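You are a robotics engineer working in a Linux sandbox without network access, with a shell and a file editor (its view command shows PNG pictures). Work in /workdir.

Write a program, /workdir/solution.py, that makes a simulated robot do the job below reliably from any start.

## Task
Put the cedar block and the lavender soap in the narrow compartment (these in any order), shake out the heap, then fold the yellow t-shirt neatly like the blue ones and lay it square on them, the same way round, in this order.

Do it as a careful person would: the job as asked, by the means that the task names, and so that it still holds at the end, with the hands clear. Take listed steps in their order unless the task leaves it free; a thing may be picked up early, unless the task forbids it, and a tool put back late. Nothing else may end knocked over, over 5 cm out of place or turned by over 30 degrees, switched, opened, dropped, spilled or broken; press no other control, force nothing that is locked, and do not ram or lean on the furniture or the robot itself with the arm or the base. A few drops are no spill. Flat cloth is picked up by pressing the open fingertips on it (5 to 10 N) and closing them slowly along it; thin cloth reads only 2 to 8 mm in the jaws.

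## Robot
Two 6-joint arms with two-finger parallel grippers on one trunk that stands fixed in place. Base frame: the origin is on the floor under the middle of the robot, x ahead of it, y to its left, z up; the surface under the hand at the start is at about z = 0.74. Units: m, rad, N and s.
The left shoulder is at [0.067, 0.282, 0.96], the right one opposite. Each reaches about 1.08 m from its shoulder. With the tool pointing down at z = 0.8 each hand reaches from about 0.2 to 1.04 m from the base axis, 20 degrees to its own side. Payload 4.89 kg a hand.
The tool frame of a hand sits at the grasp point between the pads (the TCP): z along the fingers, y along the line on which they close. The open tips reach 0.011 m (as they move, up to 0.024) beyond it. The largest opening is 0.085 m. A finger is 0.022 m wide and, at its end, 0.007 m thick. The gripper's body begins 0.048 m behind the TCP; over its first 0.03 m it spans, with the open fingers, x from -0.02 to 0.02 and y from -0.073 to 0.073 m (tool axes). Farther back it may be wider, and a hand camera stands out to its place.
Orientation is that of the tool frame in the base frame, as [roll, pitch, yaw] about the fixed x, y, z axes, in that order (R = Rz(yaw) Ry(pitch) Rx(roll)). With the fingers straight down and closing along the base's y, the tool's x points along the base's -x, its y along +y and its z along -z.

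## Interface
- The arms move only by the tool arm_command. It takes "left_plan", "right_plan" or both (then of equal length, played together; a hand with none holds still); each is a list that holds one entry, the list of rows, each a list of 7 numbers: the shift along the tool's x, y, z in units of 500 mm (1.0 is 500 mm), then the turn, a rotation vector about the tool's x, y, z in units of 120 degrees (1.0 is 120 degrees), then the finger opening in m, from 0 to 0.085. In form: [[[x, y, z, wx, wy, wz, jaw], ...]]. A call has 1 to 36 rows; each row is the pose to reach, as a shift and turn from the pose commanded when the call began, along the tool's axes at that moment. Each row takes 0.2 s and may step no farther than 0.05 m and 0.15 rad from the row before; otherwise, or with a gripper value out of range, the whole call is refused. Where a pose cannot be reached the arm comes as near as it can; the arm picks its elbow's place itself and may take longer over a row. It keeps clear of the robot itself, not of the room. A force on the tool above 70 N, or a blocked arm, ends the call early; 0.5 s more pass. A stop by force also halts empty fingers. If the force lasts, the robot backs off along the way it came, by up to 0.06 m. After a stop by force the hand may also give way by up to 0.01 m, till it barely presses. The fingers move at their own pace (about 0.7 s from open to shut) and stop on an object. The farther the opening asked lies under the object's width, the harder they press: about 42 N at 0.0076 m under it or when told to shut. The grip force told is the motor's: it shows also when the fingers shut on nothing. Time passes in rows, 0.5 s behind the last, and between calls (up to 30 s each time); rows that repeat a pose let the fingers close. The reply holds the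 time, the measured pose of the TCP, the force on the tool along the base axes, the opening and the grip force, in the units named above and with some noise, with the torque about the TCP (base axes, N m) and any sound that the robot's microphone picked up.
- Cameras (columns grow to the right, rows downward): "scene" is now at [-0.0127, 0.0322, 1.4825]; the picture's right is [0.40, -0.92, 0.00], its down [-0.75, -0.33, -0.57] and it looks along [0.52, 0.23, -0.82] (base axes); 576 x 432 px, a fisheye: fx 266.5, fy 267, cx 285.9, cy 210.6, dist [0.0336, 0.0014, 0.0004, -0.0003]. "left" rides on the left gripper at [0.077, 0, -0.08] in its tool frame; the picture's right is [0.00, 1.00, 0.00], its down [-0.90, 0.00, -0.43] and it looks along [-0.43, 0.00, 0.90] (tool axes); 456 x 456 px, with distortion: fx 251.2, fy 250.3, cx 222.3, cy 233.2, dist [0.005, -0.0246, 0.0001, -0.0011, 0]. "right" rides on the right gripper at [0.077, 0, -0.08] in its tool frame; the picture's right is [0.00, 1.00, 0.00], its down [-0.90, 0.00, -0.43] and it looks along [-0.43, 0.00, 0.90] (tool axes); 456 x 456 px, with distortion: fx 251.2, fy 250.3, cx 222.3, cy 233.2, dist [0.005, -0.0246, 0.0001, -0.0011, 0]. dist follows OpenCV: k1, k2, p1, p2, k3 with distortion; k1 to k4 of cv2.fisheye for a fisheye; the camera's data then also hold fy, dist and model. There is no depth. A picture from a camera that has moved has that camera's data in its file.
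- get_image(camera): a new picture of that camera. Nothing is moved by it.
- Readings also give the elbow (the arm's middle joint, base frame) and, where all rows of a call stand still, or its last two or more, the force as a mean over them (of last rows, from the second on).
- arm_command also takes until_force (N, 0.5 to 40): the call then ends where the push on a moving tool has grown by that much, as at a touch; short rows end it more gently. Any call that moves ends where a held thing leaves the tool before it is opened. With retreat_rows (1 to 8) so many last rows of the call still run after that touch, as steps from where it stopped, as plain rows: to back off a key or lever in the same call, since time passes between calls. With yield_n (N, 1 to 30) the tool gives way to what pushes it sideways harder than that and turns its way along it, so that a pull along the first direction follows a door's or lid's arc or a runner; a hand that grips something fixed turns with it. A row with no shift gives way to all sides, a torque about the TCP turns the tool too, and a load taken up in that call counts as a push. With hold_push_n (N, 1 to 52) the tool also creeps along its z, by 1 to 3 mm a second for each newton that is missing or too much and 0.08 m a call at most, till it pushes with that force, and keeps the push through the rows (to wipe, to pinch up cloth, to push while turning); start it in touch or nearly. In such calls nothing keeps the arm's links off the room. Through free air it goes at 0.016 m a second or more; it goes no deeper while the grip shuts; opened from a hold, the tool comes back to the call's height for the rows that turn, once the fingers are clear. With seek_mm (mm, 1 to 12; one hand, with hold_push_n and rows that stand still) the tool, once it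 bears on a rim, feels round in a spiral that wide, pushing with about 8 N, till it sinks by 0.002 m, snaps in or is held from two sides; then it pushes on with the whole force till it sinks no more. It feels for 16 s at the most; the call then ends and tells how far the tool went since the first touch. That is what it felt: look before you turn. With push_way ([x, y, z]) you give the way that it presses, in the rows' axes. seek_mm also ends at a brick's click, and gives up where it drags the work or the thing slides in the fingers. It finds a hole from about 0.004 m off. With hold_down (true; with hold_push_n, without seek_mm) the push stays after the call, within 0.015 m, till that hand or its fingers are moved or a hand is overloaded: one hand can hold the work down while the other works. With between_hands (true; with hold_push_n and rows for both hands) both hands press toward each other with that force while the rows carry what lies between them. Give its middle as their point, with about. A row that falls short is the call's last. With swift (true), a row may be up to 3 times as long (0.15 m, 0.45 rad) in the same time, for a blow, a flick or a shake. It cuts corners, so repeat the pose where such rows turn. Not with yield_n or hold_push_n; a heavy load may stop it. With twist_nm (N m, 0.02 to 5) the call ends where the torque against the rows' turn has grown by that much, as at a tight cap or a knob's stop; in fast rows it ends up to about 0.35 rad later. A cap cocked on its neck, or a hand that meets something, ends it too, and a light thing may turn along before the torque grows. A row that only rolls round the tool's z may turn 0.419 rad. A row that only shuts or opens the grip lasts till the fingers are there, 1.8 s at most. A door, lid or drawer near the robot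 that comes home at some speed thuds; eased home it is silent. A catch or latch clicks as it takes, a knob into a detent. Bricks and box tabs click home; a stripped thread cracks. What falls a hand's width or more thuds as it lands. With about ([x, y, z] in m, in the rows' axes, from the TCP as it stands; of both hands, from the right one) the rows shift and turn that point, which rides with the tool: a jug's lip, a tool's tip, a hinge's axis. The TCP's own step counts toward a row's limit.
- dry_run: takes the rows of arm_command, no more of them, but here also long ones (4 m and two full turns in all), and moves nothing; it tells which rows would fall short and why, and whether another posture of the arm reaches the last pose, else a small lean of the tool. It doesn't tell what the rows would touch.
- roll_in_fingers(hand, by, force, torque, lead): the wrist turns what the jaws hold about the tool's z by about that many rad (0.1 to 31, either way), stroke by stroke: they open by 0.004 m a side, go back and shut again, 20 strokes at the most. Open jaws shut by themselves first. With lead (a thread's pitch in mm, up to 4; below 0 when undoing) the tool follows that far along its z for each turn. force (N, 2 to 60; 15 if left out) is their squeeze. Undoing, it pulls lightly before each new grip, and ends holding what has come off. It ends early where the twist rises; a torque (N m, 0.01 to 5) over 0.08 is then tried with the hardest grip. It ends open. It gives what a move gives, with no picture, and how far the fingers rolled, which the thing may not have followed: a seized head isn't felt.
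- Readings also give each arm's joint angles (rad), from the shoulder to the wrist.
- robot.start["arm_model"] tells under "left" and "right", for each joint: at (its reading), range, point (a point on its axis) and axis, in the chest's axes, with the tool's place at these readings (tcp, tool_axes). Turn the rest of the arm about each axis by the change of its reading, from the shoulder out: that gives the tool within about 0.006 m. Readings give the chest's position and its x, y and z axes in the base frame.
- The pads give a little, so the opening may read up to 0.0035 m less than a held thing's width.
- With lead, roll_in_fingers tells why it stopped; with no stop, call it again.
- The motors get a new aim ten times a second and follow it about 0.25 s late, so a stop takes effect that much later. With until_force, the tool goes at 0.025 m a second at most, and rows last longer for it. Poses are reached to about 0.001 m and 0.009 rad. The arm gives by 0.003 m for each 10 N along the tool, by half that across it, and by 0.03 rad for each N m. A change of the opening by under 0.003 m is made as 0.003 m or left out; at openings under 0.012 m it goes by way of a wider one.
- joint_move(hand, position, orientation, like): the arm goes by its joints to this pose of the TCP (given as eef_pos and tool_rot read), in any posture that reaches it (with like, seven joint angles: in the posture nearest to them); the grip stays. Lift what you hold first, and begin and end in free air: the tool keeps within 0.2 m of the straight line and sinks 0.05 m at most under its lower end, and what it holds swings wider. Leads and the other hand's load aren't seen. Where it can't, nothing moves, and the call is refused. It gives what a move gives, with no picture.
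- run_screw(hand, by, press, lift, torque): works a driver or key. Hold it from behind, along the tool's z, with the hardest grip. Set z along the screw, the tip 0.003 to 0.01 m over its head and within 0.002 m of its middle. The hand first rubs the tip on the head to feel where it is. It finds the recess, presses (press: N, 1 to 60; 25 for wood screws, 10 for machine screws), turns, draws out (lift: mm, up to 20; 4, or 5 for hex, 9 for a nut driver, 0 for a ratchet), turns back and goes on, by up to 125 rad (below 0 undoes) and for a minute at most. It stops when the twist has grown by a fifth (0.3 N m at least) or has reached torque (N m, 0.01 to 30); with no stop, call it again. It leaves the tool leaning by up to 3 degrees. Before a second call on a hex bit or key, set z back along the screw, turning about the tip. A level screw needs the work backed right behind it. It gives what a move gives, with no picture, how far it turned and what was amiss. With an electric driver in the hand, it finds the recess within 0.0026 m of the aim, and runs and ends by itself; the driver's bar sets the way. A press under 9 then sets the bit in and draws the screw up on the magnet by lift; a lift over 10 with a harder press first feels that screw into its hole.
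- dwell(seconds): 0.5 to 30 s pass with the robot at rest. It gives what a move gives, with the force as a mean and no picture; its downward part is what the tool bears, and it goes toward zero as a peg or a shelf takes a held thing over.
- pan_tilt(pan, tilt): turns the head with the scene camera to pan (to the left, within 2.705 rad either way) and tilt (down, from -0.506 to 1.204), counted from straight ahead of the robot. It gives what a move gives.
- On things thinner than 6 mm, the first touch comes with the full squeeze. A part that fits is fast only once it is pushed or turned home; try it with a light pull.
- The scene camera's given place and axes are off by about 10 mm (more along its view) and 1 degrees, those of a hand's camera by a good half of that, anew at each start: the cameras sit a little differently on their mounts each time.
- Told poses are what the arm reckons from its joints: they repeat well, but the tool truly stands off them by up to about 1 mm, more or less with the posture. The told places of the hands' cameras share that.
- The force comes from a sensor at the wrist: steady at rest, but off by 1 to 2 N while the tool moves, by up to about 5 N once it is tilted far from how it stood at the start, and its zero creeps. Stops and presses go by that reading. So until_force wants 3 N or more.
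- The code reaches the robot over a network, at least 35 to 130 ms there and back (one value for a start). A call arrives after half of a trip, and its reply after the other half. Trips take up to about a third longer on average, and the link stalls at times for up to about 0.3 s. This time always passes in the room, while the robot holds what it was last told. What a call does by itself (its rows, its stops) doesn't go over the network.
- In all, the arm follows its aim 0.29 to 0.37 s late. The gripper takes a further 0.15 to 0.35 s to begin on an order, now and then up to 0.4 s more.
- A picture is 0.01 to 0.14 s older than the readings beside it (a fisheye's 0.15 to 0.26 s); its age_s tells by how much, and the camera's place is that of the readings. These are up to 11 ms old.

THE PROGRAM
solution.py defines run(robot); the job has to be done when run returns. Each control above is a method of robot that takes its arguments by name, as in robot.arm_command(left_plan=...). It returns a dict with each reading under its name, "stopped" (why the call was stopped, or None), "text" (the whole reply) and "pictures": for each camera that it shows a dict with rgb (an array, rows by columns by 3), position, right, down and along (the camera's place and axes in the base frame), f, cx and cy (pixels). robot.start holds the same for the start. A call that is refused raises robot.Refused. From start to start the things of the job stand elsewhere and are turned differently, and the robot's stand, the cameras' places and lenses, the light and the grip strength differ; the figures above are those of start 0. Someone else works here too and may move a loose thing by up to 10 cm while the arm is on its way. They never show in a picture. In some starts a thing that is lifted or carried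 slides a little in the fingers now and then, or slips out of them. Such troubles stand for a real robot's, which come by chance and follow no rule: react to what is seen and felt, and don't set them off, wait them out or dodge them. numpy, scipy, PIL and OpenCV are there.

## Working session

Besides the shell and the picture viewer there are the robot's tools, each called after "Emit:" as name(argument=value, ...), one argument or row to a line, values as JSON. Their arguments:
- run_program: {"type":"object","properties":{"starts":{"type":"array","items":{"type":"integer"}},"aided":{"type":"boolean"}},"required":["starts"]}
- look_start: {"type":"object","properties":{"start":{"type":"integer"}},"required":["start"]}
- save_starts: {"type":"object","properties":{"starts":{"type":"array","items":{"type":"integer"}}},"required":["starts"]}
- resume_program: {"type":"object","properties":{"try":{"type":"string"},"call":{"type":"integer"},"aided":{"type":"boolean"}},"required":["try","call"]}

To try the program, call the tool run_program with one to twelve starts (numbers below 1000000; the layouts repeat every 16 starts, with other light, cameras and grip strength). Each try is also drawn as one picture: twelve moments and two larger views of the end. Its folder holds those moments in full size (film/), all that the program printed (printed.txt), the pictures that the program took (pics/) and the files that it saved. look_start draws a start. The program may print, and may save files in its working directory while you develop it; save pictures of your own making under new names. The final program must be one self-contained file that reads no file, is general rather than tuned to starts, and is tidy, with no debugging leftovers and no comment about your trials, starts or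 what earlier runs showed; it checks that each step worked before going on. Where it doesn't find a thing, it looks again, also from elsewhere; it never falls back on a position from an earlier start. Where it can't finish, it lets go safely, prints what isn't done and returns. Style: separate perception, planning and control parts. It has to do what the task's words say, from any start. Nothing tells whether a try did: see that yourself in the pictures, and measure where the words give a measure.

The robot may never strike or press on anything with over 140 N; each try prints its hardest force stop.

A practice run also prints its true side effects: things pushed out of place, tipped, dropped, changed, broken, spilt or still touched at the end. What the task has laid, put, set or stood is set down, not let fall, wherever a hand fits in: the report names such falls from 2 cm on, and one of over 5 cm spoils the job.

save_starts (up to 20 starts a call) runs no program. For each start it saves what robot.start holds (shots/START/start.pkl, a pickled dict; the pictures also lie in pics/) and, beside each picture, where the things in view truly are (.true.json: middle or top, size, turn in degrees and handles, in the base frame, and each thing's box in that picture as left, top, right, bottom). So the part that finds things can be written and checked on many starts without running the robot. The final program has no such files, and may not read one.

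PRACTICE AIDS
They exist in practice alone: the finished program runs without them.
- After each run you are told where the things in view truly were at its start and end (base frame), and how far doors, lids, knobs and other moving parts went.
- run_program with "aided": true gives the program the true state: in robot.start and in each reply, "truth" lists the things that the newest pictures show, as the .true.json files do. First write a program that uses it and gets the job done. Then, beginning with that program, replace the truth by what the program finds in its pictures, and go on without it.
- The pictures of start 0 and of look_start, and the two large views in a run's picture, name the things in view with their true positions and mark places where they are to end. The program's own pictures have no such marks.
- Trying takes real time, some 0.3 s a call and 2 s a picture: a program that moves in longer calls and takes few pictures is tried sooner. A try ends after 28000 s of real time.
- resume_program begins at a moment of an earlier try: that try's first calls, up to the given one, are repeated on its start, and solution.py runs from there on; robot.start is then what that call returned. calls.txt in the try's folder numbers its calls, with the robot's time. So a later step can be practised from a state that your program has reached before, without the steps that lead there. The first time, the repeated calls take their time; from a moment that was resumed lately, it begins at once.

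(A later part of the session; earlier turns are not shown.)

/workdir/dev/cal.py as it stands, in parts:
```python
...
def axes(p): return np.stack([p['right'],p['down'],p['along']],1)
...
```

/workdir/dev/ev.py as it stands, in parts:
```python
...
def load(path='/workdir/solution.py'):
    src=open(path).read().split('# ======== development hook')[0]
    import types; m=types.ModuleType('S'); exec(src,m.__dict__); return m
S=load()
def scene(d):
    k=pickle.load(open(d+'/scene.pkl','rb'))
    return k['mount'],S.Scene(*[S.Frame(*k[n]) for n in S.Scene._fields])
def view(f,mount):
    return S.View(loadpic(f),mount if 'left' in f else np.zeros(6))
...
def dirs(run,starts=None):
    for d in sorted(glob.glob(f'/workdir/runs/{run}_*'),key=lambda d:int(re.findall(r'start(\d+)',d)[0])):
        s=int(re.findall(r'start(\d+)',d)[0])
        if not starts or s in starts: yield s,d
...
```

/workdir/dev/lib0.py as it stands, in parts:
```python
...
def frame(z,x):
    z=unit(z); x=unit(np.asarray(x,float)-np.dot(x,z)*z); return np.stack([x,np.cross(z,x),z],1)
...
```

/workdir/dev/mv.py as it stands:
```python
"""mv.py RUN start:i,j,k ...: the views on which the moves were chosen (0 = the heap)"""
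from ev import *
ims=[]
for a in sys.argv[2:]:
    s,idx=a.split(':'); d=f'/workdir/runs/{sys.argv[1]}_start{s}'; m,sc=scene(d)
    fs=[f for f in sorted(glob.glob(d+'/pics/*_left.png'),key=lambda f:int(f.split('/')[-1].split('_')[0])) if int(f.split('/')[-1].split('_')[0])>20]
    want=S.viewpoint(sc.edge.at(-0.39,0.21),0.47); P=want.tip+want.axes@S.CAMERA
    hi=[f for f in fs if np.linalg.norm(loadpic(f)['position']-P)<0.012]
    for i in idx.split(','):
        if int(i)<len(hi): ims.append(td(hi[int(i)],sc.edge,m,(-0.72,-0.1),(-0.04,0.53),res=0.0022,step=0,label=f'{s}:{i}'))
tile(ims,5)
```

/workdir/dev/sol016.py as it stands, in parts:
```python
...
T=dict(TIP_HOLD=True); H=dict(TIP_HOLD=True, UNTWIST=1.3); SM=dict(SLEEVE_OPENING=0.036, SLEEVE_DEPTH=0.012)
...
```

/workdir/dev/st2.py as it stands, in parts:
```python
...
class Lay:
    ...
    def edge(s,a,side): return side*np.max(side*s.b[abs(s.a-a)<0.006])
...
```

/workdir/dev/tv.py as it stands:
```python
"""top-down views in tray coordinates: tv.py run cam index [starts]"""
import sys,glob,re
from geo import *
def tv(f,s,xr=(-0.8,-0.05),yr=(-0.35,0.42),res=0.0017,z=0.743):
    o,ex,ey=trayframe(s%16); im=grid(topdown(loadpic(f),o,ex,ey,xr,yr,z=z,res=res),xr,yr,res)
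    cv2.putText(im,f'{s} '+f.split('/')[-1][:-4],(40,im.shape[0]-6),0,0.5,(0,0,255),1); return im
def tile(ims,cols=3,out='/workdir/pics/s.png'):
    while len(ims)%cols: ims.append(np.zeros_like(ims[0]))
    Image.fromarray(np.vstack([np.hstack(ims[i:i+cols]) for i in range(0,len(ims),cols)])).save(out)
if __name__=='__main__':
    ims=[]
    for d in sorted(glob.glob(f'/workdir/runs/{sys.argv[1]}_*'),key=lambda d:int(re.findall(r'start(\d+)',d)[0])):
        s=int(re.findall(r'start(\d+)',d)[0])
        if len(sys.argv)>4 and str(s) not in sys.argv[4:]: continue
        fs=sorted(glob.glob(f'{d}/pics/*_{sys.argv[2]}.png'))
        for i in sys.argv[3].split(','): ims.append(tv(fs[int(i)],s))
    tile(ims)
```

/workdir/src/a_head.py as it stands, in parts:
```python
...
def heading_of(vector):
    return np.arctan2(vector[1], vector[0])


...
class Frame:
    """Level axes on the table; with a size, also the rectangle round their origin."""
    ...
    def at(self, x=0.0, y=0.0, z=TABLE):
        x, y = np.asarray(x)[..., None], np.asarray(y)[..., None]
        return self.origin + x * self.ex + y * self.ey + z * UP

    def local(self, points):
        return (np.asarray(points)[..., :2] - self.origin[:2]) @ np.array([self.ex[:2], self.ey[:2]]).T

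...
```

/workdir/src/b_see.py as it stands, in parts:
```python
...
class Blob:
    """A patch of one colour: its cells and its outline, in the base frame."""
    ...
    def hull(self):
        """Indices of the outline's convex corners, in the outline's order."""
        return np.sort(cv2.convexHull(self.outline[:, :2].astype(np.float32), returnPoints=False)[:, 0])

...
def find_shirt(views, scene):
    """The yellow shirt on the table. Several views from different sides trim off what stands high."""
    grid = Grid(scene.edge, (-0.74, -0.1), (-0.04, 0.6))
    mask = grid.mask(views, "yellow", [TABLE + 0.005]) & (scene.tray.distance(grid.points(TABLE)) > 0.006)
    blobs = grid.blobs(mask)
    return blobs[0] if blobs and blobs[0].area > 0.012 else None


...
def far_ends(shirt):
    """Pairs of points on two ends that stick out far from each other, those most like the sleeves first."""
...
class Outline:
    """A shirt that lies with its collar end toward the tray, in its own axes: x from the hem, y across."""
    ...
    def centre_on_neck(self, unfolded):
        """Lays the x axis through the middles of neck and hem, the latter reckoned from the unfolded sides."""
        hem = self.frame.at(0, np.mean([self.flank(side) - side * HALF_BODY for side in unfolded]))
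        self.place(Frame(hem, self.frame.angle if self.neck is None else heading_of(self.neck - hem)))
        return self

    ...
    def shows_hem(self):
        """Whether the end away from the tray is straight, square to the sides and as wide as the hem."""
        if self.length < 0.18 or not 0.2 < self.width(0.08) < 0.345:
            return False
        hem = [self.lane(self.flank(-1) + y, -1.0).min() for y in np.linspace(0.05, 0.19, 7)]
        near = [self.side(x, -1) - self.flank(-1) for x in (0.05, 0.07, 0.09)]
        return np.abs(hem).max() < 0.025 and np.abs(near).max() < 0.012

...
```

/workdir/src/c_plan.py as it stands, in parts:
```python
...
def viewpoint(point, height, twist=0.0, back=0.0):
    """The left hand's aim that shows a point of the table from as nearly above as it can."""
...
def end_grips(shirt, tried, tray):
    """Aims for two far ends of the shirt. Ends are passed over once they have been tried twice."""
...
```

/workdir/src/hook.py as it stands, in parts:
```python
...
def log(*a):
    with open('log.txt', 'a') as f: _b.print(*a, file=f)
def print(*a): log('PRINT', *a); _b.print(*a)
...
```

View /workdir/pics/s.png

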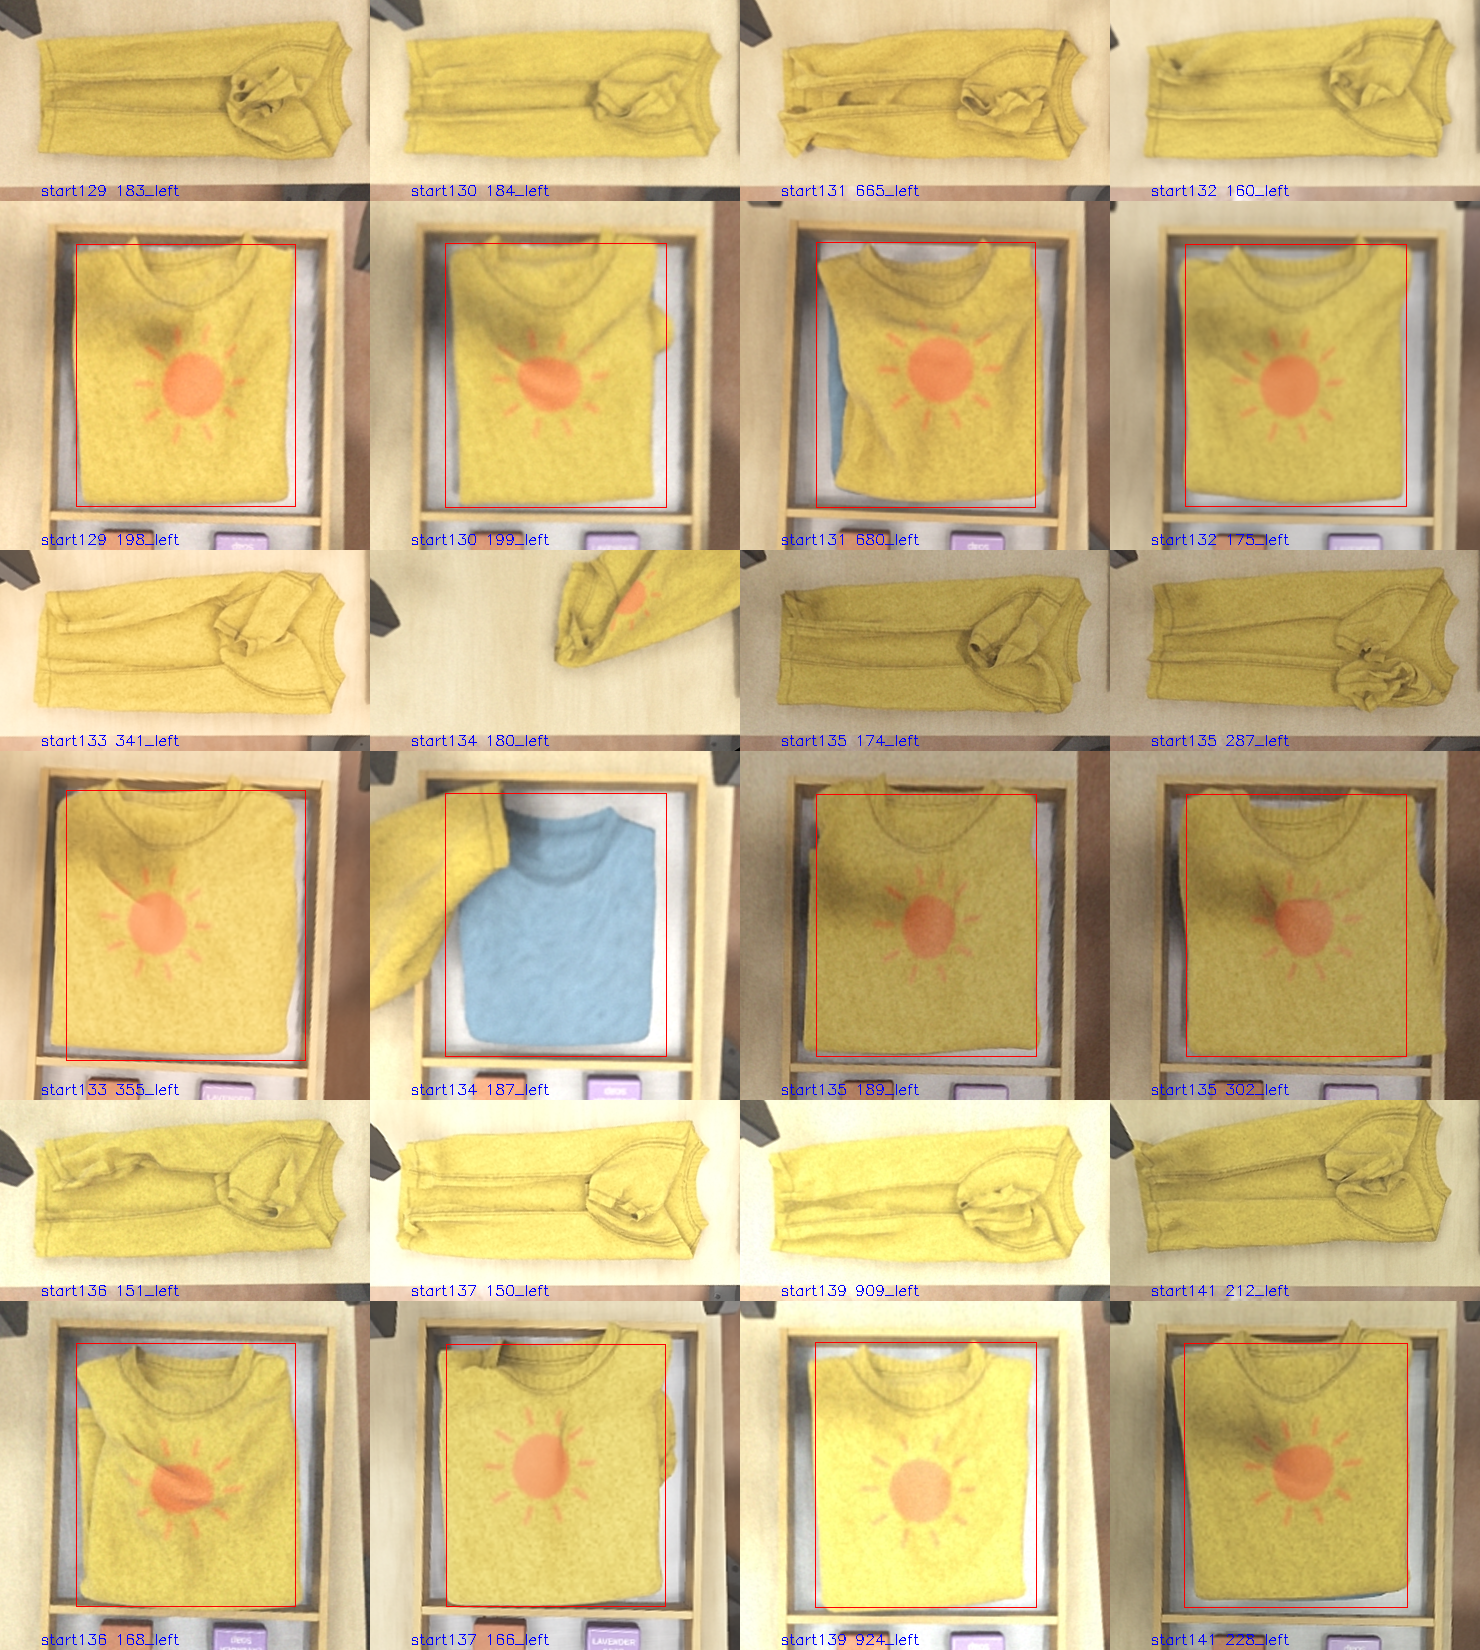

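```bash
cd /workdir/dev; for s in 130 137 129; do grep "TRUE" ../runs/019_start$s/log.txt | tail -9 | cut -c1-150; echo; done; cat hg.py
```

```text
   TRUE see_shirt [-0.597  0.08   0.758] [-0.597  0.271  0.748] [-0.266  0.359  0.743] [-0.264  0.081  0.773] [-0.178  0.115  0.742] open 0.75 top 0.7
   TRUE fold_side [-0.603  0.105  0.758] [-0.591  0.139  0.762] [-0.266  0.132  0.763] [-0.262  0.099  0.756] [-0.184  0.13   0.742] open 0.49 top 0.7
   TRUE see_pile [-0.603  0.105  0.758] [-0.591  0.139  0.762] [-0.268  0.129  0.775] [-0.261  0.095  0.757] [-0.184  0.13   0.742] open 0.49 top 0.78
   TRUE see_shirt [-0.603  0.105  0.758] [-0.591  0.139  0.762] [-0.268  0.129  0.775] [-0.261  0.095  0.757] [-0.184  0.13   0.742] open 0.49 top 0.7
   TRUE lay_strip [-0.007  0.139  0.836] [-0.004  0.145  0.84 ] [0.078 0.132 1.121] [-0.097  0.129  1.126] [-0.004  0.1    1.219] open 0.09 top 1.238 
   TRUE lay_strip [-0.014  0.071  0.803] [-0.001  0.064  0.81 ] [ 0.094 -0.187  0.885] [-0.098 -0.181  0.884] [-0.003 -0.237  0.977] open 0.36 top 0.9
   TRUE lay_strip [-0.015  0.071  0.793] [-0.002  0.067  0.795] [0.091 0.029 0.787] [-0.059  0.046  0.796] [-0.002  0.067  0.821] open 0.23 top 0.831 
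   TRUE fold_shirt [-0.015  0.071  0.795] [-0.002  0.067  0.796] [0.091 0.027 0.787] [-0.059  0.046  0.799] [-0.004  0.116  0.788] open 0.26 top 0.827
   TRUE  [-0.015  0.071  0.795] [-0.002  0.067  0.796] [0.091 0.027 0.787] [-0.059  0.046  0.799] [-0.004  0.116  0.788] open 0.26 top 0.827 corners [

   TRUE see_shirt [-0.591  0.082  0.769] [-0.608  0.244  0.742] [-0.301  0.355  0.751] [-0.282  0.146  0.755] [-0.197  0.125  0.742] open 0.71 top 0.7
   TRUE fold_side [-0.602  0.096  0.76 ] [-0.598  0.16   0.759] [-0.282  0.126  0.763] [-0.287  0.161  0.75 ] [-0.202  0.139  0.742] open 0.5 top 0.77
   TRUE see_pile [-0.602  0.096  0.76 ] [-0.598  0.16   0.759] [-0.286  0.107  0.763] [-0.284  0.154  0.748] [-0.202  0.139  0.742] open 0.51 top 0.77
   TRUE see_shirt [-0.602  0.096  0.76 ] [-0.598  0.16   0.759] [-0.286  0.107  0.763] [-0.284  0.154  0.748] [-0.202  0.139  0.742] open 0.51 top 0.7
   TRUE lay_strip [-0.058  0.171  0.851] [0.02  0.147 0.846] [0.118 0.141 1.14 ] [-0.002  0.151  1.153] [0.005 0.097 1.232] open 0.1 top 1.241 corners
   TRUE lay_strip [-0.052  0.065  0.801] [0.026 0.06  0.803] [ 0.116 -0.192  0.898] [-0.041 -0.163  0.905] [ 0.003 -0.235  0.99 ] open 0.39 top 0.997 
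   TRUE lay_strip [-0.052  0.063  0.791] [0.026 0.058 0.795] [0.111 0.034 0.777] [-0.042  0.039  0.805] [0.005 0.072 0.828] open 0.26 top 0.834 corner
   TRUE fold_shirt [-0.051  0.065  0.795] [0.026 0.058 0.797] [0.109 0.034 0.774] [-0.042  0.039  0.806] [0.002 0.116 0.788] open 0.31 top 0.823 corne
   TRUE  [-0.051  0.065  0.795] [0.026 0.058 0.797] [0.109 0.034 0.774] [-0.042  0.039  0.806] [0.002 0.116 0.788] open 0.31 top 0.823 corners [-0.098

   TRUE see_shirt [-0.588  0.095  0.755] [-0.597  0.268  0.753] [-0.272  0.365  0.755] [-0.276  0.102  0.763] [-0.177  0.123  0.742] open 0.75 top 0.7
   TRUE fold_side [-0.593  0.113  0.757] [-0.593  0.146  0.757] [-0.267  0.164  0.769] [-0.278  0.118  0.762] [-0.18   0.14   0.742] open 0.51 top 0.7
   TRUE see_pile [-0.592  0.112  0.757] [-0.593  0.146  0.756] [-0.265  0.159  0.771] [-0.275  0.107  0.757] [-0.18   0.139  0.742] open 0.51 top 0.78
   TRUE see_shirt [-0.592  0.112  0.757] [-0.593  0.146  0.756] [-0.265  0.159  0.771] [-0.275  0.107  0.757] [-0.18   0.139  0.742] open 0.51 top 0.7
   TRUE lay_strip [-0.023  0.164  0.834] [0.    0.15  0.838] [0.095 0.135 1.128] [-0.034  0.151  1.161] [0.007 0.095 1.213] open 0.09 top 1.237 corner
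   TRUE lay_strip [-0.041  0.077  0.803] [0.009 0.067 0.807] [ 0.099 -0.171  0.899] [-0.017 -0.164  0.916] [ 0.008 -0.238  0.976] open 0.38 top 0.999 
   TRUE lay_strip [-0.043  0.076  0.796] [0.011 0.065 0.804] [0.06  0.049 0.794] [-0.029  0.038  0.807] [0.008 0.065 0.821] open 0.25 top 0.829 corner
   TRUE fold_shirt [-0.043  0.076  0.795] [0.009 0.065 0.805] [0.06  0.048 0.795] [-0.029  0.038  0.809] [0.003 0.115 0.787] open 0.28 top 0.828 corne
   TRUE  [-0.043  0.076  0.795] [0.009 0.065 0.805] [0.06  0.048 0.795] [-0.029  0.038  0.809] [0.003 0.115 0.787] open 0.28 top 0.828 corners [-0.094

"""hg.py RUN starts: the hanging strip rectified into the pile's x-z plane"""
from ev import *
ims=[]
for s,d in dirs(sys.argv[1],[int(a) for a in sys.argv[2:]]):
    m,sc=scene(d)
    fs=sorted(glob.glob(d+'/pics/*_scene.png'),key=lambda f:int(f.split('/')[-1].split('_')[0]))[-4:]
    v=view(fs[0],m); X,Z=np.meshgrid(np.arange(-0.15,0.15,0.001),np.arange(1.28,0.78,-0.001))
    c,r=v.project(sc.pile.at(X,0.11+0*X,0)+Z[...,None]*S.UP)
    im=cv2.remap(v.picture['rgb'],c.astype(np.float32),r.astype(np.float32),cv2.INTER_CUBIC)
    for x in (55,150,245): cv2.line(im,(x,0),(x,500),(255,0,0),1)
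    cv2.putText(im,str(s),(4,490),0,0.6,(0,0,255),2); ims.append(im)
tile(ims,6)
```

```bash
cd /workdir/dev; cat > tip.py <<'E'
"""where the sleeve tips and hem corners end up, per try"""
import sys,glob,re,numpy as np
for run in sys.argv[1:]:
  for d in sorted(glob.glob(f'/workdir/runs/{run}_*'),key=lambda d:int(d.split('start')[1])):
    L=open(d+'/log.txt').read().split('\n')
    idx=[i for i,l in enumerate(L) if 'TRUE lay_strip' in l]
    if len(idx)<3: continue
    def pts(l): return [np.array(x.split(),float) for x in re.findall(r'\[([^\]]*)\]',l)][:5]
    before=[l for l in L[:idx[0]] if 'TRUE' in l][-1]
    b,h,e=pts(before),pts(L[idx[0]]),pts(L[idx[2]])
    print(d[-9:],L[0][8:40].ljust(32),'strip: far %+.3f %+.3f near %+.3f %+.3f'%(*(b[2]-b[4])[:2],*(b[3]-b[4])[:2]),'| hang far %+.3f near %+.3f'%(h[2][0],h[3][0]),'| end far %+.3f near %+.3f hem %+.3f %+.3f'%(e[2][0],e[3][0],e[0][0],e[1][0]))
E
python tip.py 017 018 019; python hg.py 019 129 130 132 136 137 141
```

```text
7_start97 {'FLAT': 0.418}                  strip: far -0.079 -0.018 near -0.105 +0.001 | hang far +0.088 near +0.013 | end far +0.061 near -0.004 hem -0.007 +0.016
7_start98 {'UNTWIST': 1.5}                 strip: far -0.072 -0.027 near -0.067 +0.012 | hang far +0.070 near -0.074 | end far +0.065 near -0.058 hem -0.051 +0.026
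7_start99 {'SIDE_END': 0, 'FLAT': 0.418}   strip: far -0.084 -0.015 near -0.098 -0.050 | hang far +0.054 near -0.061 | end far +0.045 near -0.065 hem -0.030 +0.014
_start101 {'SIDE_END': 0.34}               strip: far -0.075 -0.031 near -0.105 -0.013 | hang far +0.097 near -0.096 | end far +0.072 near -0.057 hem -0.008 +0.040
_start102 {'FLIP': True}                   strip: far -0.101 -0.002 near -0.081 +0.011 | hang far +0.079 near -0.100 | end far +0.060 near -0.069 hem -0.038 +0.046
_start104 {'UNTWIST': 1.5, 'FLAT': 0.418}  strip: far -0.071 -0.028 near -0.106 +0.008 | hang far -0.008 near +0.019 | end far +0.104 near -0.053 hem -0.013 +0.028
_start109 {'UNTWIST': 1.5}                 strip: far -0.100 -0.037 near -0.107 +0.000 | hang far +0.081 near -0.069 | end far +0.070 near -0.055 hem +0.012 +0.029
_start111 {'SIDE_SPAN': 0.312}             strip: far -0.101 -0.045 near -0.114 +0.015 | hang far -0.013 near +0.017 | end far +0.067 near -0.037 hem -0.108 +0.023
_start112 {'FLAT': 0.004}                  strip: far -0.089 -0.020 near -0.099 -0.004 | hang far +0.096 near -0.080 | end far +0.087 near -0.060 hem -0.015 +0.054
_start114 {'FLAT': 0.004, 'OVERSHOOT': 0.0 strip: far -0.087 -0.018 near -0.079 +0.016 | hang far +0.116 near -0.088 | end far +0.080 near -0.046 hem -0.004 +0.054
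_start115 {'SIDE_DROP': 0.07, 'SIDE_RISE': strip: far -0.077 -0.030 near -0.080 -0.006 | hang far +0.051 near -0.062 | end far +0.023 near -0.050 hem -0.020 +0.016
_start116 {}                               strip: far -0.089 -0.033 near -0.072 +0.015 | hang far +0.087 near -0.068 | end far +0.041 near -0.051 hem -0.031 +0.015
_start117 {'SIDE_DROP': 0.07, 'SIDE_RISE': strip: far -0.080 -0.025 near -0.077 +0.030 | hang far -0.008 near +0.029 | end far +0.078 near -0.068 hem +0.001 +0.019
_start118 {'SIDE_DROP': 0.07, 'SIDE_RISE': strip: far -0.104 -0.022 near -0.096 +0.018 | hang far +0.086 near -0.069 | end far +0.064 near -0.053 hem -0.018 +0.016
_start119 {'FLAT': 0.004}                  strip: far -0.088 -0.031 near -0.111 +0.001 | hang far +0.107 near -0.062 | end far +0.075 near -0.036 hem -0.025 +0.005
_start120 {'SIDE_DROP': 0.07, 'SIDE_RISE': strip: far -0.083 -0.022 near -0.090 +0.032 | hang far +0.005 near +0.014 | end far +0.002 near -0.015 hem -0.083 +0.024
_start122 {'SIDE_DROP': 0.07, 'SIDE_RISE': strip: far -0.067 +0.013 near -0.099 +0.023 | hang far +0.025 near +0.006 | end far +0.034 near -0.032 hem -0.091 +0.031
_start125 {'SIDE_DROP': 0.07, 'SIDE_RISE': strip: far -0.081 -0.036 near -0.097 +0.012 | hang far +0.093 near +0.015 | end far +0.052 near -0.066 hem -0.064 -0.001
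_start126 {'SLIP': ('shake_by_side', 'left strip: far -0.087 -0.009 near -0.081 -0.055 | hang far +0.038 near -0.076 | end far +0.024 near -0.056 hem -0.016 +0.074
_start129 {'CORNER_DEPTH': 0.038, 'CORNER_ strip: far -0.085 +0.020 near -0.095 -0.032 | hang far +0.095 near -0.034 | end far +0.060 near -0.029 hem -0.043 +0.011
_start130 {'CORNER_DEPTH': 0.038, 'CORNER_ strip: far -0.084 -0.001 near -0.077 -0.035 | hang far +0.078 near -0.097 | end far +0.091 near -0.059 hem -0.015 -0.002
_start131 {'SLIP': ('fold_side', 'left', 4 strip: far -0.084 -0.005 near -0.065 -0.055 | hang far +0.005 near -0.014 | end far +0.061 near -0.027 hem +0.019 +0.031
_start132 {'CORNER_DEPTH': 0.038, 'CORNER_ strip: far -0.104 -0.017 near -0.085 +0.009 | hang far +0.071 near -0.076 | end far +0.049 near -0.050 hem -0.009 +0.031
_start133 {'SLIP': ('lay_strip', 'left', 1 strip: far -0.123 -0.003 near -0.078 +0.014 | hang far +0.019 near +0.018 | end far +0.023 near -0.085 hem -0.018 +0.018
_start134 {'SLIP': ('lay_strip', 'right',  strip: far -0.107 -0.013 near -0.102 +0.017 | hang far +0.090 near -0.066 | end far +0.087 near -0.100 hem -0.005 +0.018
_start135 {'FAULT': 1}                     strip: far -0.104 -0.021 near -0.099 +0.001 | hang far +0.092 near -0.010 | end far +0.069 near -0.040 hem -0.048 +0.034
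_start136 {'CORNER_DEPTH': 0.038, 'CORNER_ strip: far -0.082 -0.037 near -0.097 +0.024 | hang far +0.001 near +0.024 | end far +0.019 near -0.023 hem -0.019 +0.040
_start137 {'CORNER_DEPTH': 0.038, 'CORNER_ strip: far -0.084 -0.032 near -0.082 +0.015 | hang far +0.118 near -0.002 | end far +0.111 near -0.042 hem -0.052 +0.026
_start139 {'SLIP': ('fold_side', 'right',  strip: far -0.092 +0.000 near -0.069 -0.035 | hang far +0.076 near -0.084 | end far +0.033 near -0.054 hem -0.006 +0.001
_start141 {'CORNER_DEPTH': 0.038, 'CORNER_ strip: far -0.071 -0.017 near -0.063 -0.026 | hang far +0.121 near -0.103 | end far +0.078 near -0.081 hem -0.008 +0.004
```

View /workdir/pics/s.png

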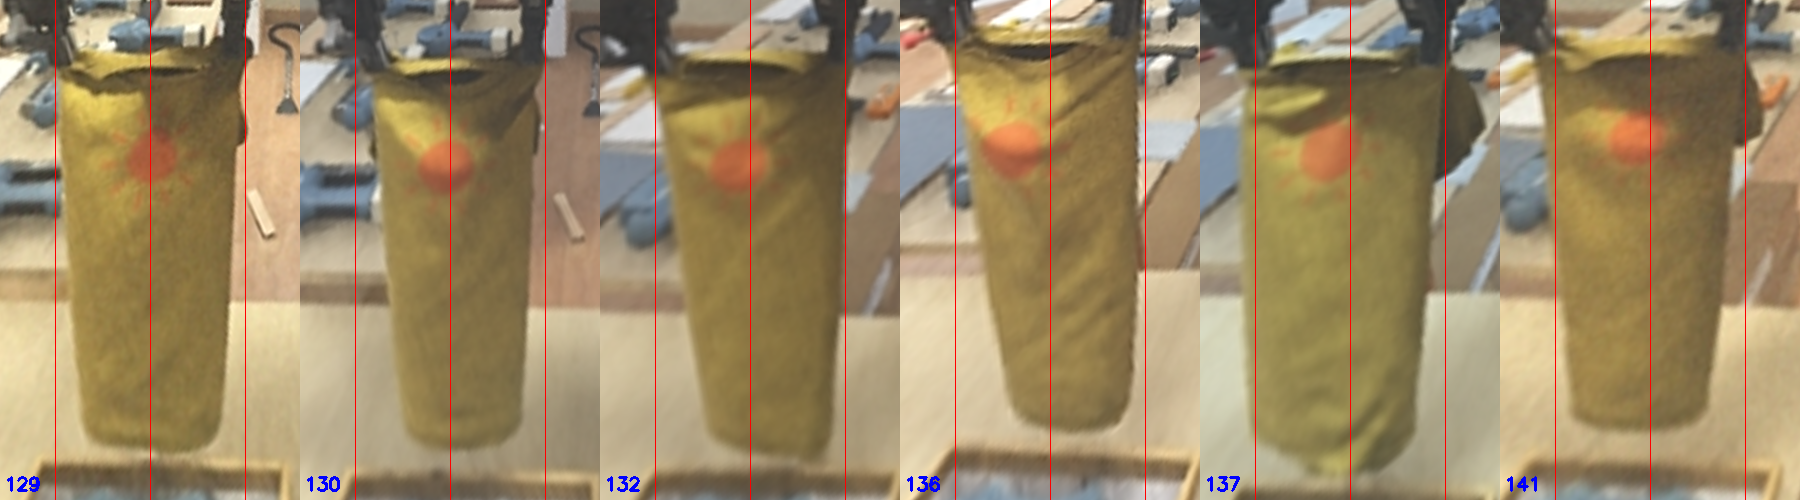

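```bash
cd /workdir/dev; sed -i 's/res=0.0022/res=0.0026/; s/tile(ims,5)/tile(ims,7)/' mv.py; python mv.py 019 135:6,7,10,11,12,13,14,15,16,17,20,21,24,25 131:4,5,6,7,8,9,10,11,12,13,14,15,17,18 139:10,11,12,13,14,15,16,17,18,19,20,21,22,23
```

```text
(no output)
```

View /workdir/pics/s.png

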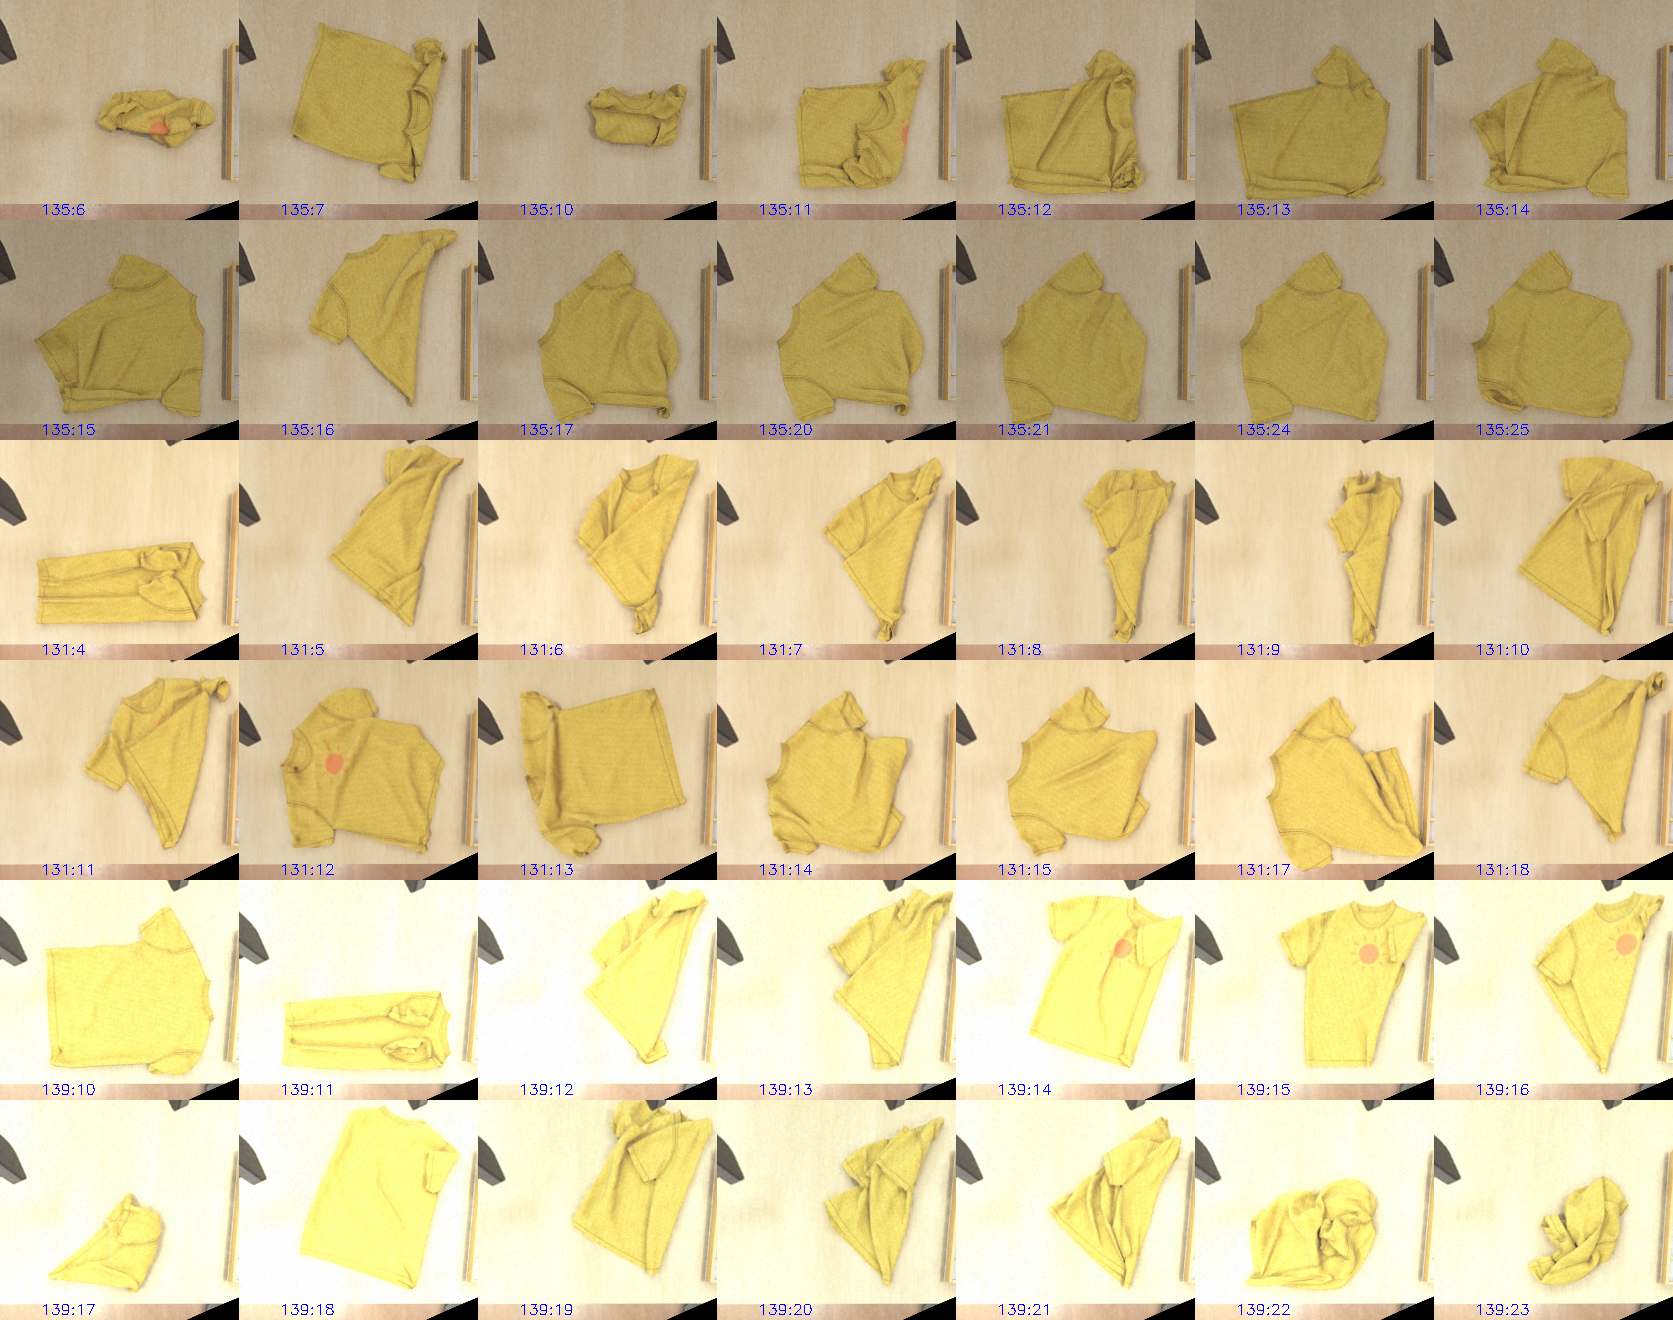

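```bash
cd /workdir/dev; cat > ds.py <<'E'
"""dataset of decision views with truth"""
from ev import *
import json
def num(f): return int(f.split('/')[-1].split('_')[0])
D=[]
for run in ('017','018','019'):
  for s,d in dirs(run):
    try: m,sc=scene(d)
    except FileNotFoundError: continue
    w=S.viewpoint(sc.edge.at(-0.39,0.21),0.47); P=w.tip+w.axes@S.CAMERA
    fs=[f for f in sorted(glob.glob(d+'/pics/*_left.png'),key=num) if num(f)>20 and np.linalg.norm(np.array(json.load(open(f[:-4]+'.json'))['position'])-P)<0.012]
    L=open(d+'/log.txt').read().split('\n'); T=[]
    for i,l in enumerate(L):
        if 'OUTLINE shake_out' in l:
            t=L[i-1]; pts=[np.array(x.split(),float) for x in re.findall(r'\[([^\]]*)\]',t)][:5]
            mv=L[i+1].split()[1] if 'MOVE' in L[i+1] else 'failed'
            T.append((np.array(pts) if len(pts)==5 else None,float(re.findall(r'open ([\d.]+)',t)[0]) if 'open' in t else 0,mv))
    if len(T)!=len(fs): print('mismatch',s,len(T),len(fs)); continue
    last='failed'
    for i,(f,(pts,op,mv)) in enumerate(zip(fs,T)):
        v=view(f,m); b=S.find_shirt([v],sc)
        D.append(dict(s=s,i=i,f=f,d=d,pts=pts,open=op,last=last,move=mv,cells=b.cells.astype(np.float32),outline=b.outline)); last=mv if mv!='None' else 'failed'
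pickle.dump(D,open('ds.pkl','wb')); print(len(D))
E
python ds.py
cat > ds1.py <<'E'
from ev import *
D=pickle.load(open('ds.pkl','rb'))
def prep(e):
    m,sc=scene(e['d']); b=S.Blob(e['cells'].astype(float),e['outline'],0.002); return sc,b,S.Outline(b,sc.edge)
def ori(e):
    p=e['pts']; v=p[4,:2]-p[:2,:2].mean(0); return np.degrees(np.arctan2(v[1],v[0])),np.linalg.norm(p[0]-p[1]),np.linalg.norm(p[2]-p[3])
if __name__=='__main__':
  for e in D:
    if e['pts'] is None or e['i']==0: continue
    sc,b,o=prep(e)
    try: h=o.shows_hem()
    except S.Trouble: h=None
    a,hem,sl=ori(e); good=abs(a)<35 and hem>0.25
    if b.area>=0.07 and (h!=good): print(e['s'],e['i'],e['last'],'->',e['move'],'area %.3f open %.2f ang %.0f hem %.2f sleeves %.2f'%(b.area,e['open'],a,hem,sl),'shows',h)
E
python ds1.py | awk '{print}' | head -80
```

```text
441
99 3 pull -> pull area 0.123 open 0.83 ang 6 hem 0.25 sleeves 0.38 shows True
99 4 pull -> side area 0.117 open 0.79 ang 9 hem 0.23 sleeves 0.37 shows True
99 10 pull -> side area 0.116 open 0.77 ang -0 hem 0.25 sleeves 0.33 shows True
100 15 ends -> side area 0.096 open 0.64 ang 126 hem 0.29 sleeves 0.36 shows True
102 5 turn -> side area 0.126 open 0.83 ang -12 hem 0.23 sleeves 0.38 shows True
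102 6 side -> None area 0.126 open 0.85 ang 11 hem 0.22 sleeves 0.43 shows True
109 3 pull -> None area 0.122 open 0.82 ang 13 hem 0.25 sleeves 0.38 shows True
117 2 ends -> side area 0.077 open 0.53 ang -11 hem 0.23 sleeves 0.38 shows True
126 7 turn -> side area 0.127 open 0.84 ang -19 hem 0.25 sleeves 0.41 shows True
128 4 failed -> side area 0.113 open 0.76 ang -2 hem 0.23 sleeves 0.32 shows True
128 6 side -> side area 0.111 open 0.75 ang -14 hem 0.22 sleeves 0.23 shows True
128 7 side -> ends area 0.106 open 0.71 ang -16 hem 0.21 sleeves 0.21 shows True
128 19 ends -> side area 0.084 open 0.57 ang 99 hem 0.18 sleeves 0.40 shows True
128 22 stroke -> side area 0.128 open 0.87 ang 169 hem 0.26 sleeves 0.44 shows True
128 35 ends -> side area 0.078 open 0.53 ang -153 hem 0.23 sleeves 0.30 shows True
128 54 ends -> side area 0.090 open 0.61 ang -46 hem 0.29 sleeves 0.29 shows True
128 55 side -> side area 0.108 open 0.72 ang -0 hem 0.24 sleeves 0.43 shows True
128 56 side -> turn area 0.121 open 0.82 ang 3 hem 0.22 sleeves 0.47 shows True
128 57 turn -> side area 0.111 open 0.73 ang -8 hem 0.17 sleeves 0.39 shows True
128 60 ends -> side area 0.088 open 0.61 ang 100 hem 0.21 sleeves 0.44 shows True
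128 66 stroke -> side area 0.132 open 0.90 ang 166 hem 0.30 sleeves 0.43 shows True
128 69 stroke -> ends area 0.129 open 0.88 ang 165 hem 0.29 sleeves 0.45 shows True
131 11 ends -> side area 0.086 open 0.58 ang 91 hem 0.27 sleeves 0.39 shows True
131 15 stroke -> side area 0.109 open 0.72 ang 170 hem 0.16 sleeves 0.44 shows True
131 18 ends -> side area 0.080 open 0.53 ang 92 hem 0.24 sleeves 0.40 shows True
131 21 side -> stroke area 0.117 open 0.78 ang 158 hem 0.23 sleeves 0.45 shows True
131 22 stroke -> stroke area 0.122 open 0.81 ang 160 hem 0.24 sleeves 0.45 shows True
131 23 stroke -> stroke area 0.122 open 0.81 ang 160 hem 0.24 sleeves 0.45 shows True
131 24 stroke -> side area 0.123 open 0.82 ang 160 hem 0.24 sleeves 0.45 shows True
131 28 ends -> side area 0.086 open 0.57 ang 98 hem 0.15 sleeves 0.42 shows True
131 29 side -> stroke area 0.098 open 0.66 ang 148 hem 0.15 sleeves 0.45 shows True
131 32 stroke -> side area 0.108 open 0.72 ang 145 hem 0.17 sleeves 0.48 shows True
133 6 ends -> side area 0.092 open 0.64 ang 99 hem 0.28 sleeves 0.46 shows True
134 16 turn -> side area 0.136 open 0.90 ang -11 hem 0.25 sleeves 0.38 shows True
135 11 ends -> side area 0.080 open 0.54 ang 17 hem 0.22 sleeves 0.30 shows True
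135 12 side -> side area 0.101 open 0.67 ang 12 hem 0.20 sleeves 0.31 shows True
135 13 side -> side area 0.114 open 0.76 ang 9 hem 0.21 sleeves 0.35 shows True
135 15 stroke -> ends area 0.124 open 0.82 ang 20 hem 0.17 sleeves 0.44 shows True
135 16 ends -> side area 0.085 open 0.57 ang 95 hem 0.31 sleeves 0.44 shows True
135 17 side -> stroke area 0.108 open 0.72 ang 149 hem 0.16 sleeves 0.45 shows True
135 18 stroke -> stroke area 0.108 open 0.72 ang 149 hem 0.16 sleeves 0.45 shows True
135 19 stroke -> stroke area 0.110 open 0.74 ang 152 hem 0.16 sleeves 0.45 shows True
135 20 stroke -> side area 0.110 open 0.74 ang 152 hem 0.16 sleeves 0.45 shows True
135 29 ends -> side area 0.093 open 0.62 ang 92 hem 0.09 sleeves 0.38 shows True
135 36 turn -> side area 0.110 open 0.71 ang -13 hem 0.22 sleeves 0.39 shows True
135 37 side -> stroke area 0.114 open 0.76 ang 9 hem 0.23 sleeves 0.42 shows True
135 38 stroke -> stroke area 0.115 open 0.76 ang 9 hem 0.22 sleeves 0.42 shows True
135 39 stroke -> stroke area 0.115 open 0.77 ang 9 hem 0.22 sleeves 0.42 shows True
135 40 stroke -> side area 0.116 open 0.77 ang 9 hem 0.22 sleeves 0.42 shows True
135 41 side -> stroke area 0.114 open 0.75 ang 6 hem 0.18 sleeves 0.43 shows True
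139 16 ends -> side area 0.078 open 0.54 ang 69 hem 0.30 sleeves 0.29 shows True
139 21 ends -> side area 0.070 open 0.48 ang 60 hem 0.26 sleeves 0.14 shows True
139 22 side -> side area 0.075 open 0.50 ang 29 hem 0.16 sleeves 0.06 shows True
139 25 ends -> side area 0.087 open 0.59 ang 101 hem 0.25 sleeves 0.44 shows True
139 27 stroke -> stroke area 0.119 open 0.80 ang 152 hem 0.16 sleeves 0.44 shows True
139 28 stroke -> side area 0.117 open 0.79 ang 152 hem 0.17 sleeves 0.45 shows True
139 29 side -> turn area 0.126 open 0.85 ang 151 hem 0.17 sleeves 0.47 shows True
139 40 ends -> side area 0.078 open 0.53 ang -156 hem 0.17 sleeves 0.34 shows True
139 42 ends -> side area 0.079 open 0.54 ang 77 hem 0.11 sleeves 0.39 shows True
139 44 side -> stroke area 0.106 open 0.72 ang 139 hem 0.14 sleeves 0.47 shows True
139 46 side -> stroke area 0.104 open 0.70 ang 140 hem 0.13 sleeves 0.46 shows True
139 47 stroke -> ends area 0.103 open 0.70 ang 146 hem 0.16 sleeves 0.44 shows True
139 67 ends -> side area 0.083 open 0.58 ang 94 hem 0.30 sleeves 0.43 shows True
139 69 turn -> side area 0.079 open 0.54 ang 168 hem 0.19 sleeves 0.10 shows True
139 70 side -> side area 0.096 open 0.64 ang 157 hem 0.17 sleeves 0.42 shows True
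139 73 stroke -> stroke area 0.106 open 0.71 ang 163 hem 0.14 sleeves 0.45 shows True
139 74 stroke -> ends area 0.109 open 0.74 ang 161 hem 0.15 sleeves 0.46 shows True
```

```bash
cd /workdir/dev; cat > ds2.py <<'E'
from ds1 import *
import itertools,math,collections
def name(e,sc,pt):
    d=np.linalg.norm(e['pts'][:,:2]-sc.edge.local(pt),axis=1); i=d.argmin(); return 'HHSSN'[i] if d[i]<0.09 else '?'
def pairs_of(b):
    pairs=[]
    for pair in sorted(itertools.combinations(b.outline[b.hull()],2),key=lambda p:-math.dist(*p)):
        if all(max(min(math.dist(t,x) for x in o) for t in pair)>0.08 for o in pairs): pairs.append(pair)
    return pairs
def side(b,p): return abs(np.sign(S.Frame(p[0],S.heading_of(p[1]-p[0])).local(b.cells)[:,1]).mean())
if __name__=='__main__':
  C=collections.Counter()
  for e in D:
    if e['pts'] is None or e['i']==0: continue
    sc,b,o=prep(e); a,hem,sl=ori(e)
    if b.area<0.095: continue
    P=[p for p in pairs_of(b) if math.dist(*p)>0.41]
    P.sort(key=lambda p:-side(b,p))
    kind='canon' if abs(a)<35 else 'rev' if abs(a)>135 else 'other'
    if not P: C[kind,'none']+=1; continue
    n=''.join(sorted(name(e,sc,t) for t in P[0])); C[kind,n,sl>0.4]+=1
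    x=np.mean([o.frame.local(t)[0] for t in P[0]])/o.length
    if kind=='rev' and e['last']=='side':
        try: S.pinch_aims; g=S.far_ends(b); gr=S.end_grips(b,[],sc.tray); got=''.join(name(e,sc,gr[h].tip) for h in S.HANDS)
        except S.Trouble: got='-'
        print(e['s'],e['i'],'area %.3f'%b.area,n,'side %.2f x %.2f'%(side(b,P[0]),x),got,*[np.round(sc.edge.local(t),2) for t in P[0]])
  for k in sorted(C,key=str): print(k,C[k])
E
python ds2.py
```

```text
128 20 area 0.135 HN side 0.52 x 0.35 NH [-0.59  0.25] [-0.21  0.05]
128 23 area 0.135 HS side 0.59 x 0.62 SH [-0.58  0.05] [-0.16  0.18]
128 25 area 0.102 HN side 0.74 x 0.52 HS [-0.61  0.19] [-0.22  0.05]
128 61 area 0.103 HS side 0.52 x 0.49 SS [-0.38  0.48] [-0.3   0.03]
128 63 area 0.139 SS side 0.56 x 0.23 SS [-0.57  0.06] [-0.39  0.48]
128 67 area 0.139 SS side 0.57 x 0.21 SS [-0.57  0.04] [-0.38  0.48]
131 12 area 0.130 SS side 0.69 x 0.28 NH [-0.58  0.04] [-0.48  0.44]
131 14 area 0.109 HS side 0.49 x 0.66 SS [-0.39  0.45] [-0.3   0.03]
131 16 area 0.121 HS side 0.59 x 0.49 HS [-0.37  0.46] [-0.24  0.03]
131 19 area 0.126 SS side 0.71 x 0.34 NH [-0.56  0.05] [-0.47  0.45]
131 21 area 0.117 SS side 0.57 x 0.28 HS [-0.57  0.01] [-0.42  0.45]
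131 25 area 0.127 SS side 0.58 x 0.46 SS [-0.58  0.05] [-0.37  0.46]
131 29 area 0.098 HS side 0.74 x 0.48 SS [-0.36  0.45] [-0.27  0.01]
131 33 area 0.118 SS side 0.61 x 0.21 SS [-0.57  0.05] [-0.33  0.45]
133 7 area 0.137 SS side 0.71 x 0.38 SS [-0.57  0.05] [-0.46  0.46]
135 17 area 0.108 HS side 0.64 x 0.79 SS [-0.36  0.45] [-0.23  0.02]
135 21 area 0.118 ?S side 0.66 x 0.46 ?S [-0.59  0.1 ] [-0.38  0.45]
135 25 area 0.123 SS side 0.61 x 0.20 SS [-0.59  0.07] [-0.41  0.45]
139 26 area 0.118 HS side 0.61 x 0.70 HS [-0.33  0.45] [-0.24  0.01]
139 29 area 0.126 HS side 0.67 x 0.72 HS [-0.35  0.45] [-0.22  0.02]
139 43 area 0.106 ?S side 0.64 x 0.77 SS [-0.36  0.43] [-0.25  0.03]
139 44 area 0.106 SS side 0.32 x 0.33 SS [-0.6   0.04] [-0.3  0.4]
139 46 area 0.104 HS side 0.38 x 0.47 SS [-0.6   0.05] [-0.21  0.22]
139 68 area 0.124 ?S side 0.83 x 0.44 ?S [-0.37  0.48] [-0.18  0.11]
139 70 area 0.096 SS side 0.19 x 0.40 SS [-0.54  0.03] [-0.29  0.38]
139 71 area 0.105 ?S side 0.55 x 0.27 SS [-0.52  0.01] [-0.37  0.39]
('canon', '??', np.False_) 1
('canon', '?H', np.False_) 2
('canon', '?H', np.True_) 1
('canon', '?S', np.False_) 4
('canon', '?S', np.True_) 11
('canon', 'HN', np.False_) 26
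('canon', 'HN', np.True_) 28
('canon', 'HS', np.False_) 11
('canon', 'HS', np.True_) 20
('canon', 'SS', np.False_) 19
('canon', 'SS', np.True_) 55
('other', '?S', np.False_) 1
('other', '?S', np.True_) 1
('other', 'HN', np.False_) 6
('other', 'HN', np.True_) 3
('other', 'HS', np.False_) 1
('other', 'SS', np.True_) 1
('rev', '?N', np.True_) 3
('rev', '?S', np.True_) 8
('rev', 'HN', np.False_) 5
('rev', 'HN', np.True_) 6
('rev', 'HS', np.False_) 1
('rev', 'HS', np.True_) 24
('rev', 'SS', np.True_) 25
```

```bash
cd /workdir/dev; cat > ds3.py <<'E'
from ds1 import *
acc=np.zeros((300,300)); n=0
for e in D:
    if e['move']=='None':
        sc,b,o=prep(e); o.centre_on_neck({-1,1}); m=np.zeros((300,300),np.uint8)
        m[np.clip(((o.y+0.3)/0.002).round().astype(int),0,299),np.clip(((o.x+0.1)/0.002).round().astype(int),0,299)]=1
        acc+=cv2.morphologyEx(m,cv2.MORPH_CLOSE,np.ones((3,3))); n+=1
m=(acc/n>0.5).astype(np.uint8); c=cv2.findContours(m,cv2.RETR_EXTERNAL,cv2.CHAIN_APPROX_NONE)[0][0]
print(n,np.round(cv2.approxPolyDP(c,2.5,True)[:,0]*0.002-[0.1,0.3],3).tolist())
E
python ds3.py
```

```text
40 [[0.34, -0.204], [0.294, -0.222], [0.26, -0.202], [0.25, -0.164], [0.046, -0.156], [0.0, -0.146], [0.008, 0.146], [0.018, 0.152], [0.244, 0.152], [0.258, 0.168], [0.254, 0.192], [0.268, 0.21], [0.31, 0.238], [0.33, 0.224], [0.378, 0.156], [0.426, 0.05], [0.412, 0.018], [0.422, -0.056], [0.408, -0.072], [0.37, -0.166]]
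```

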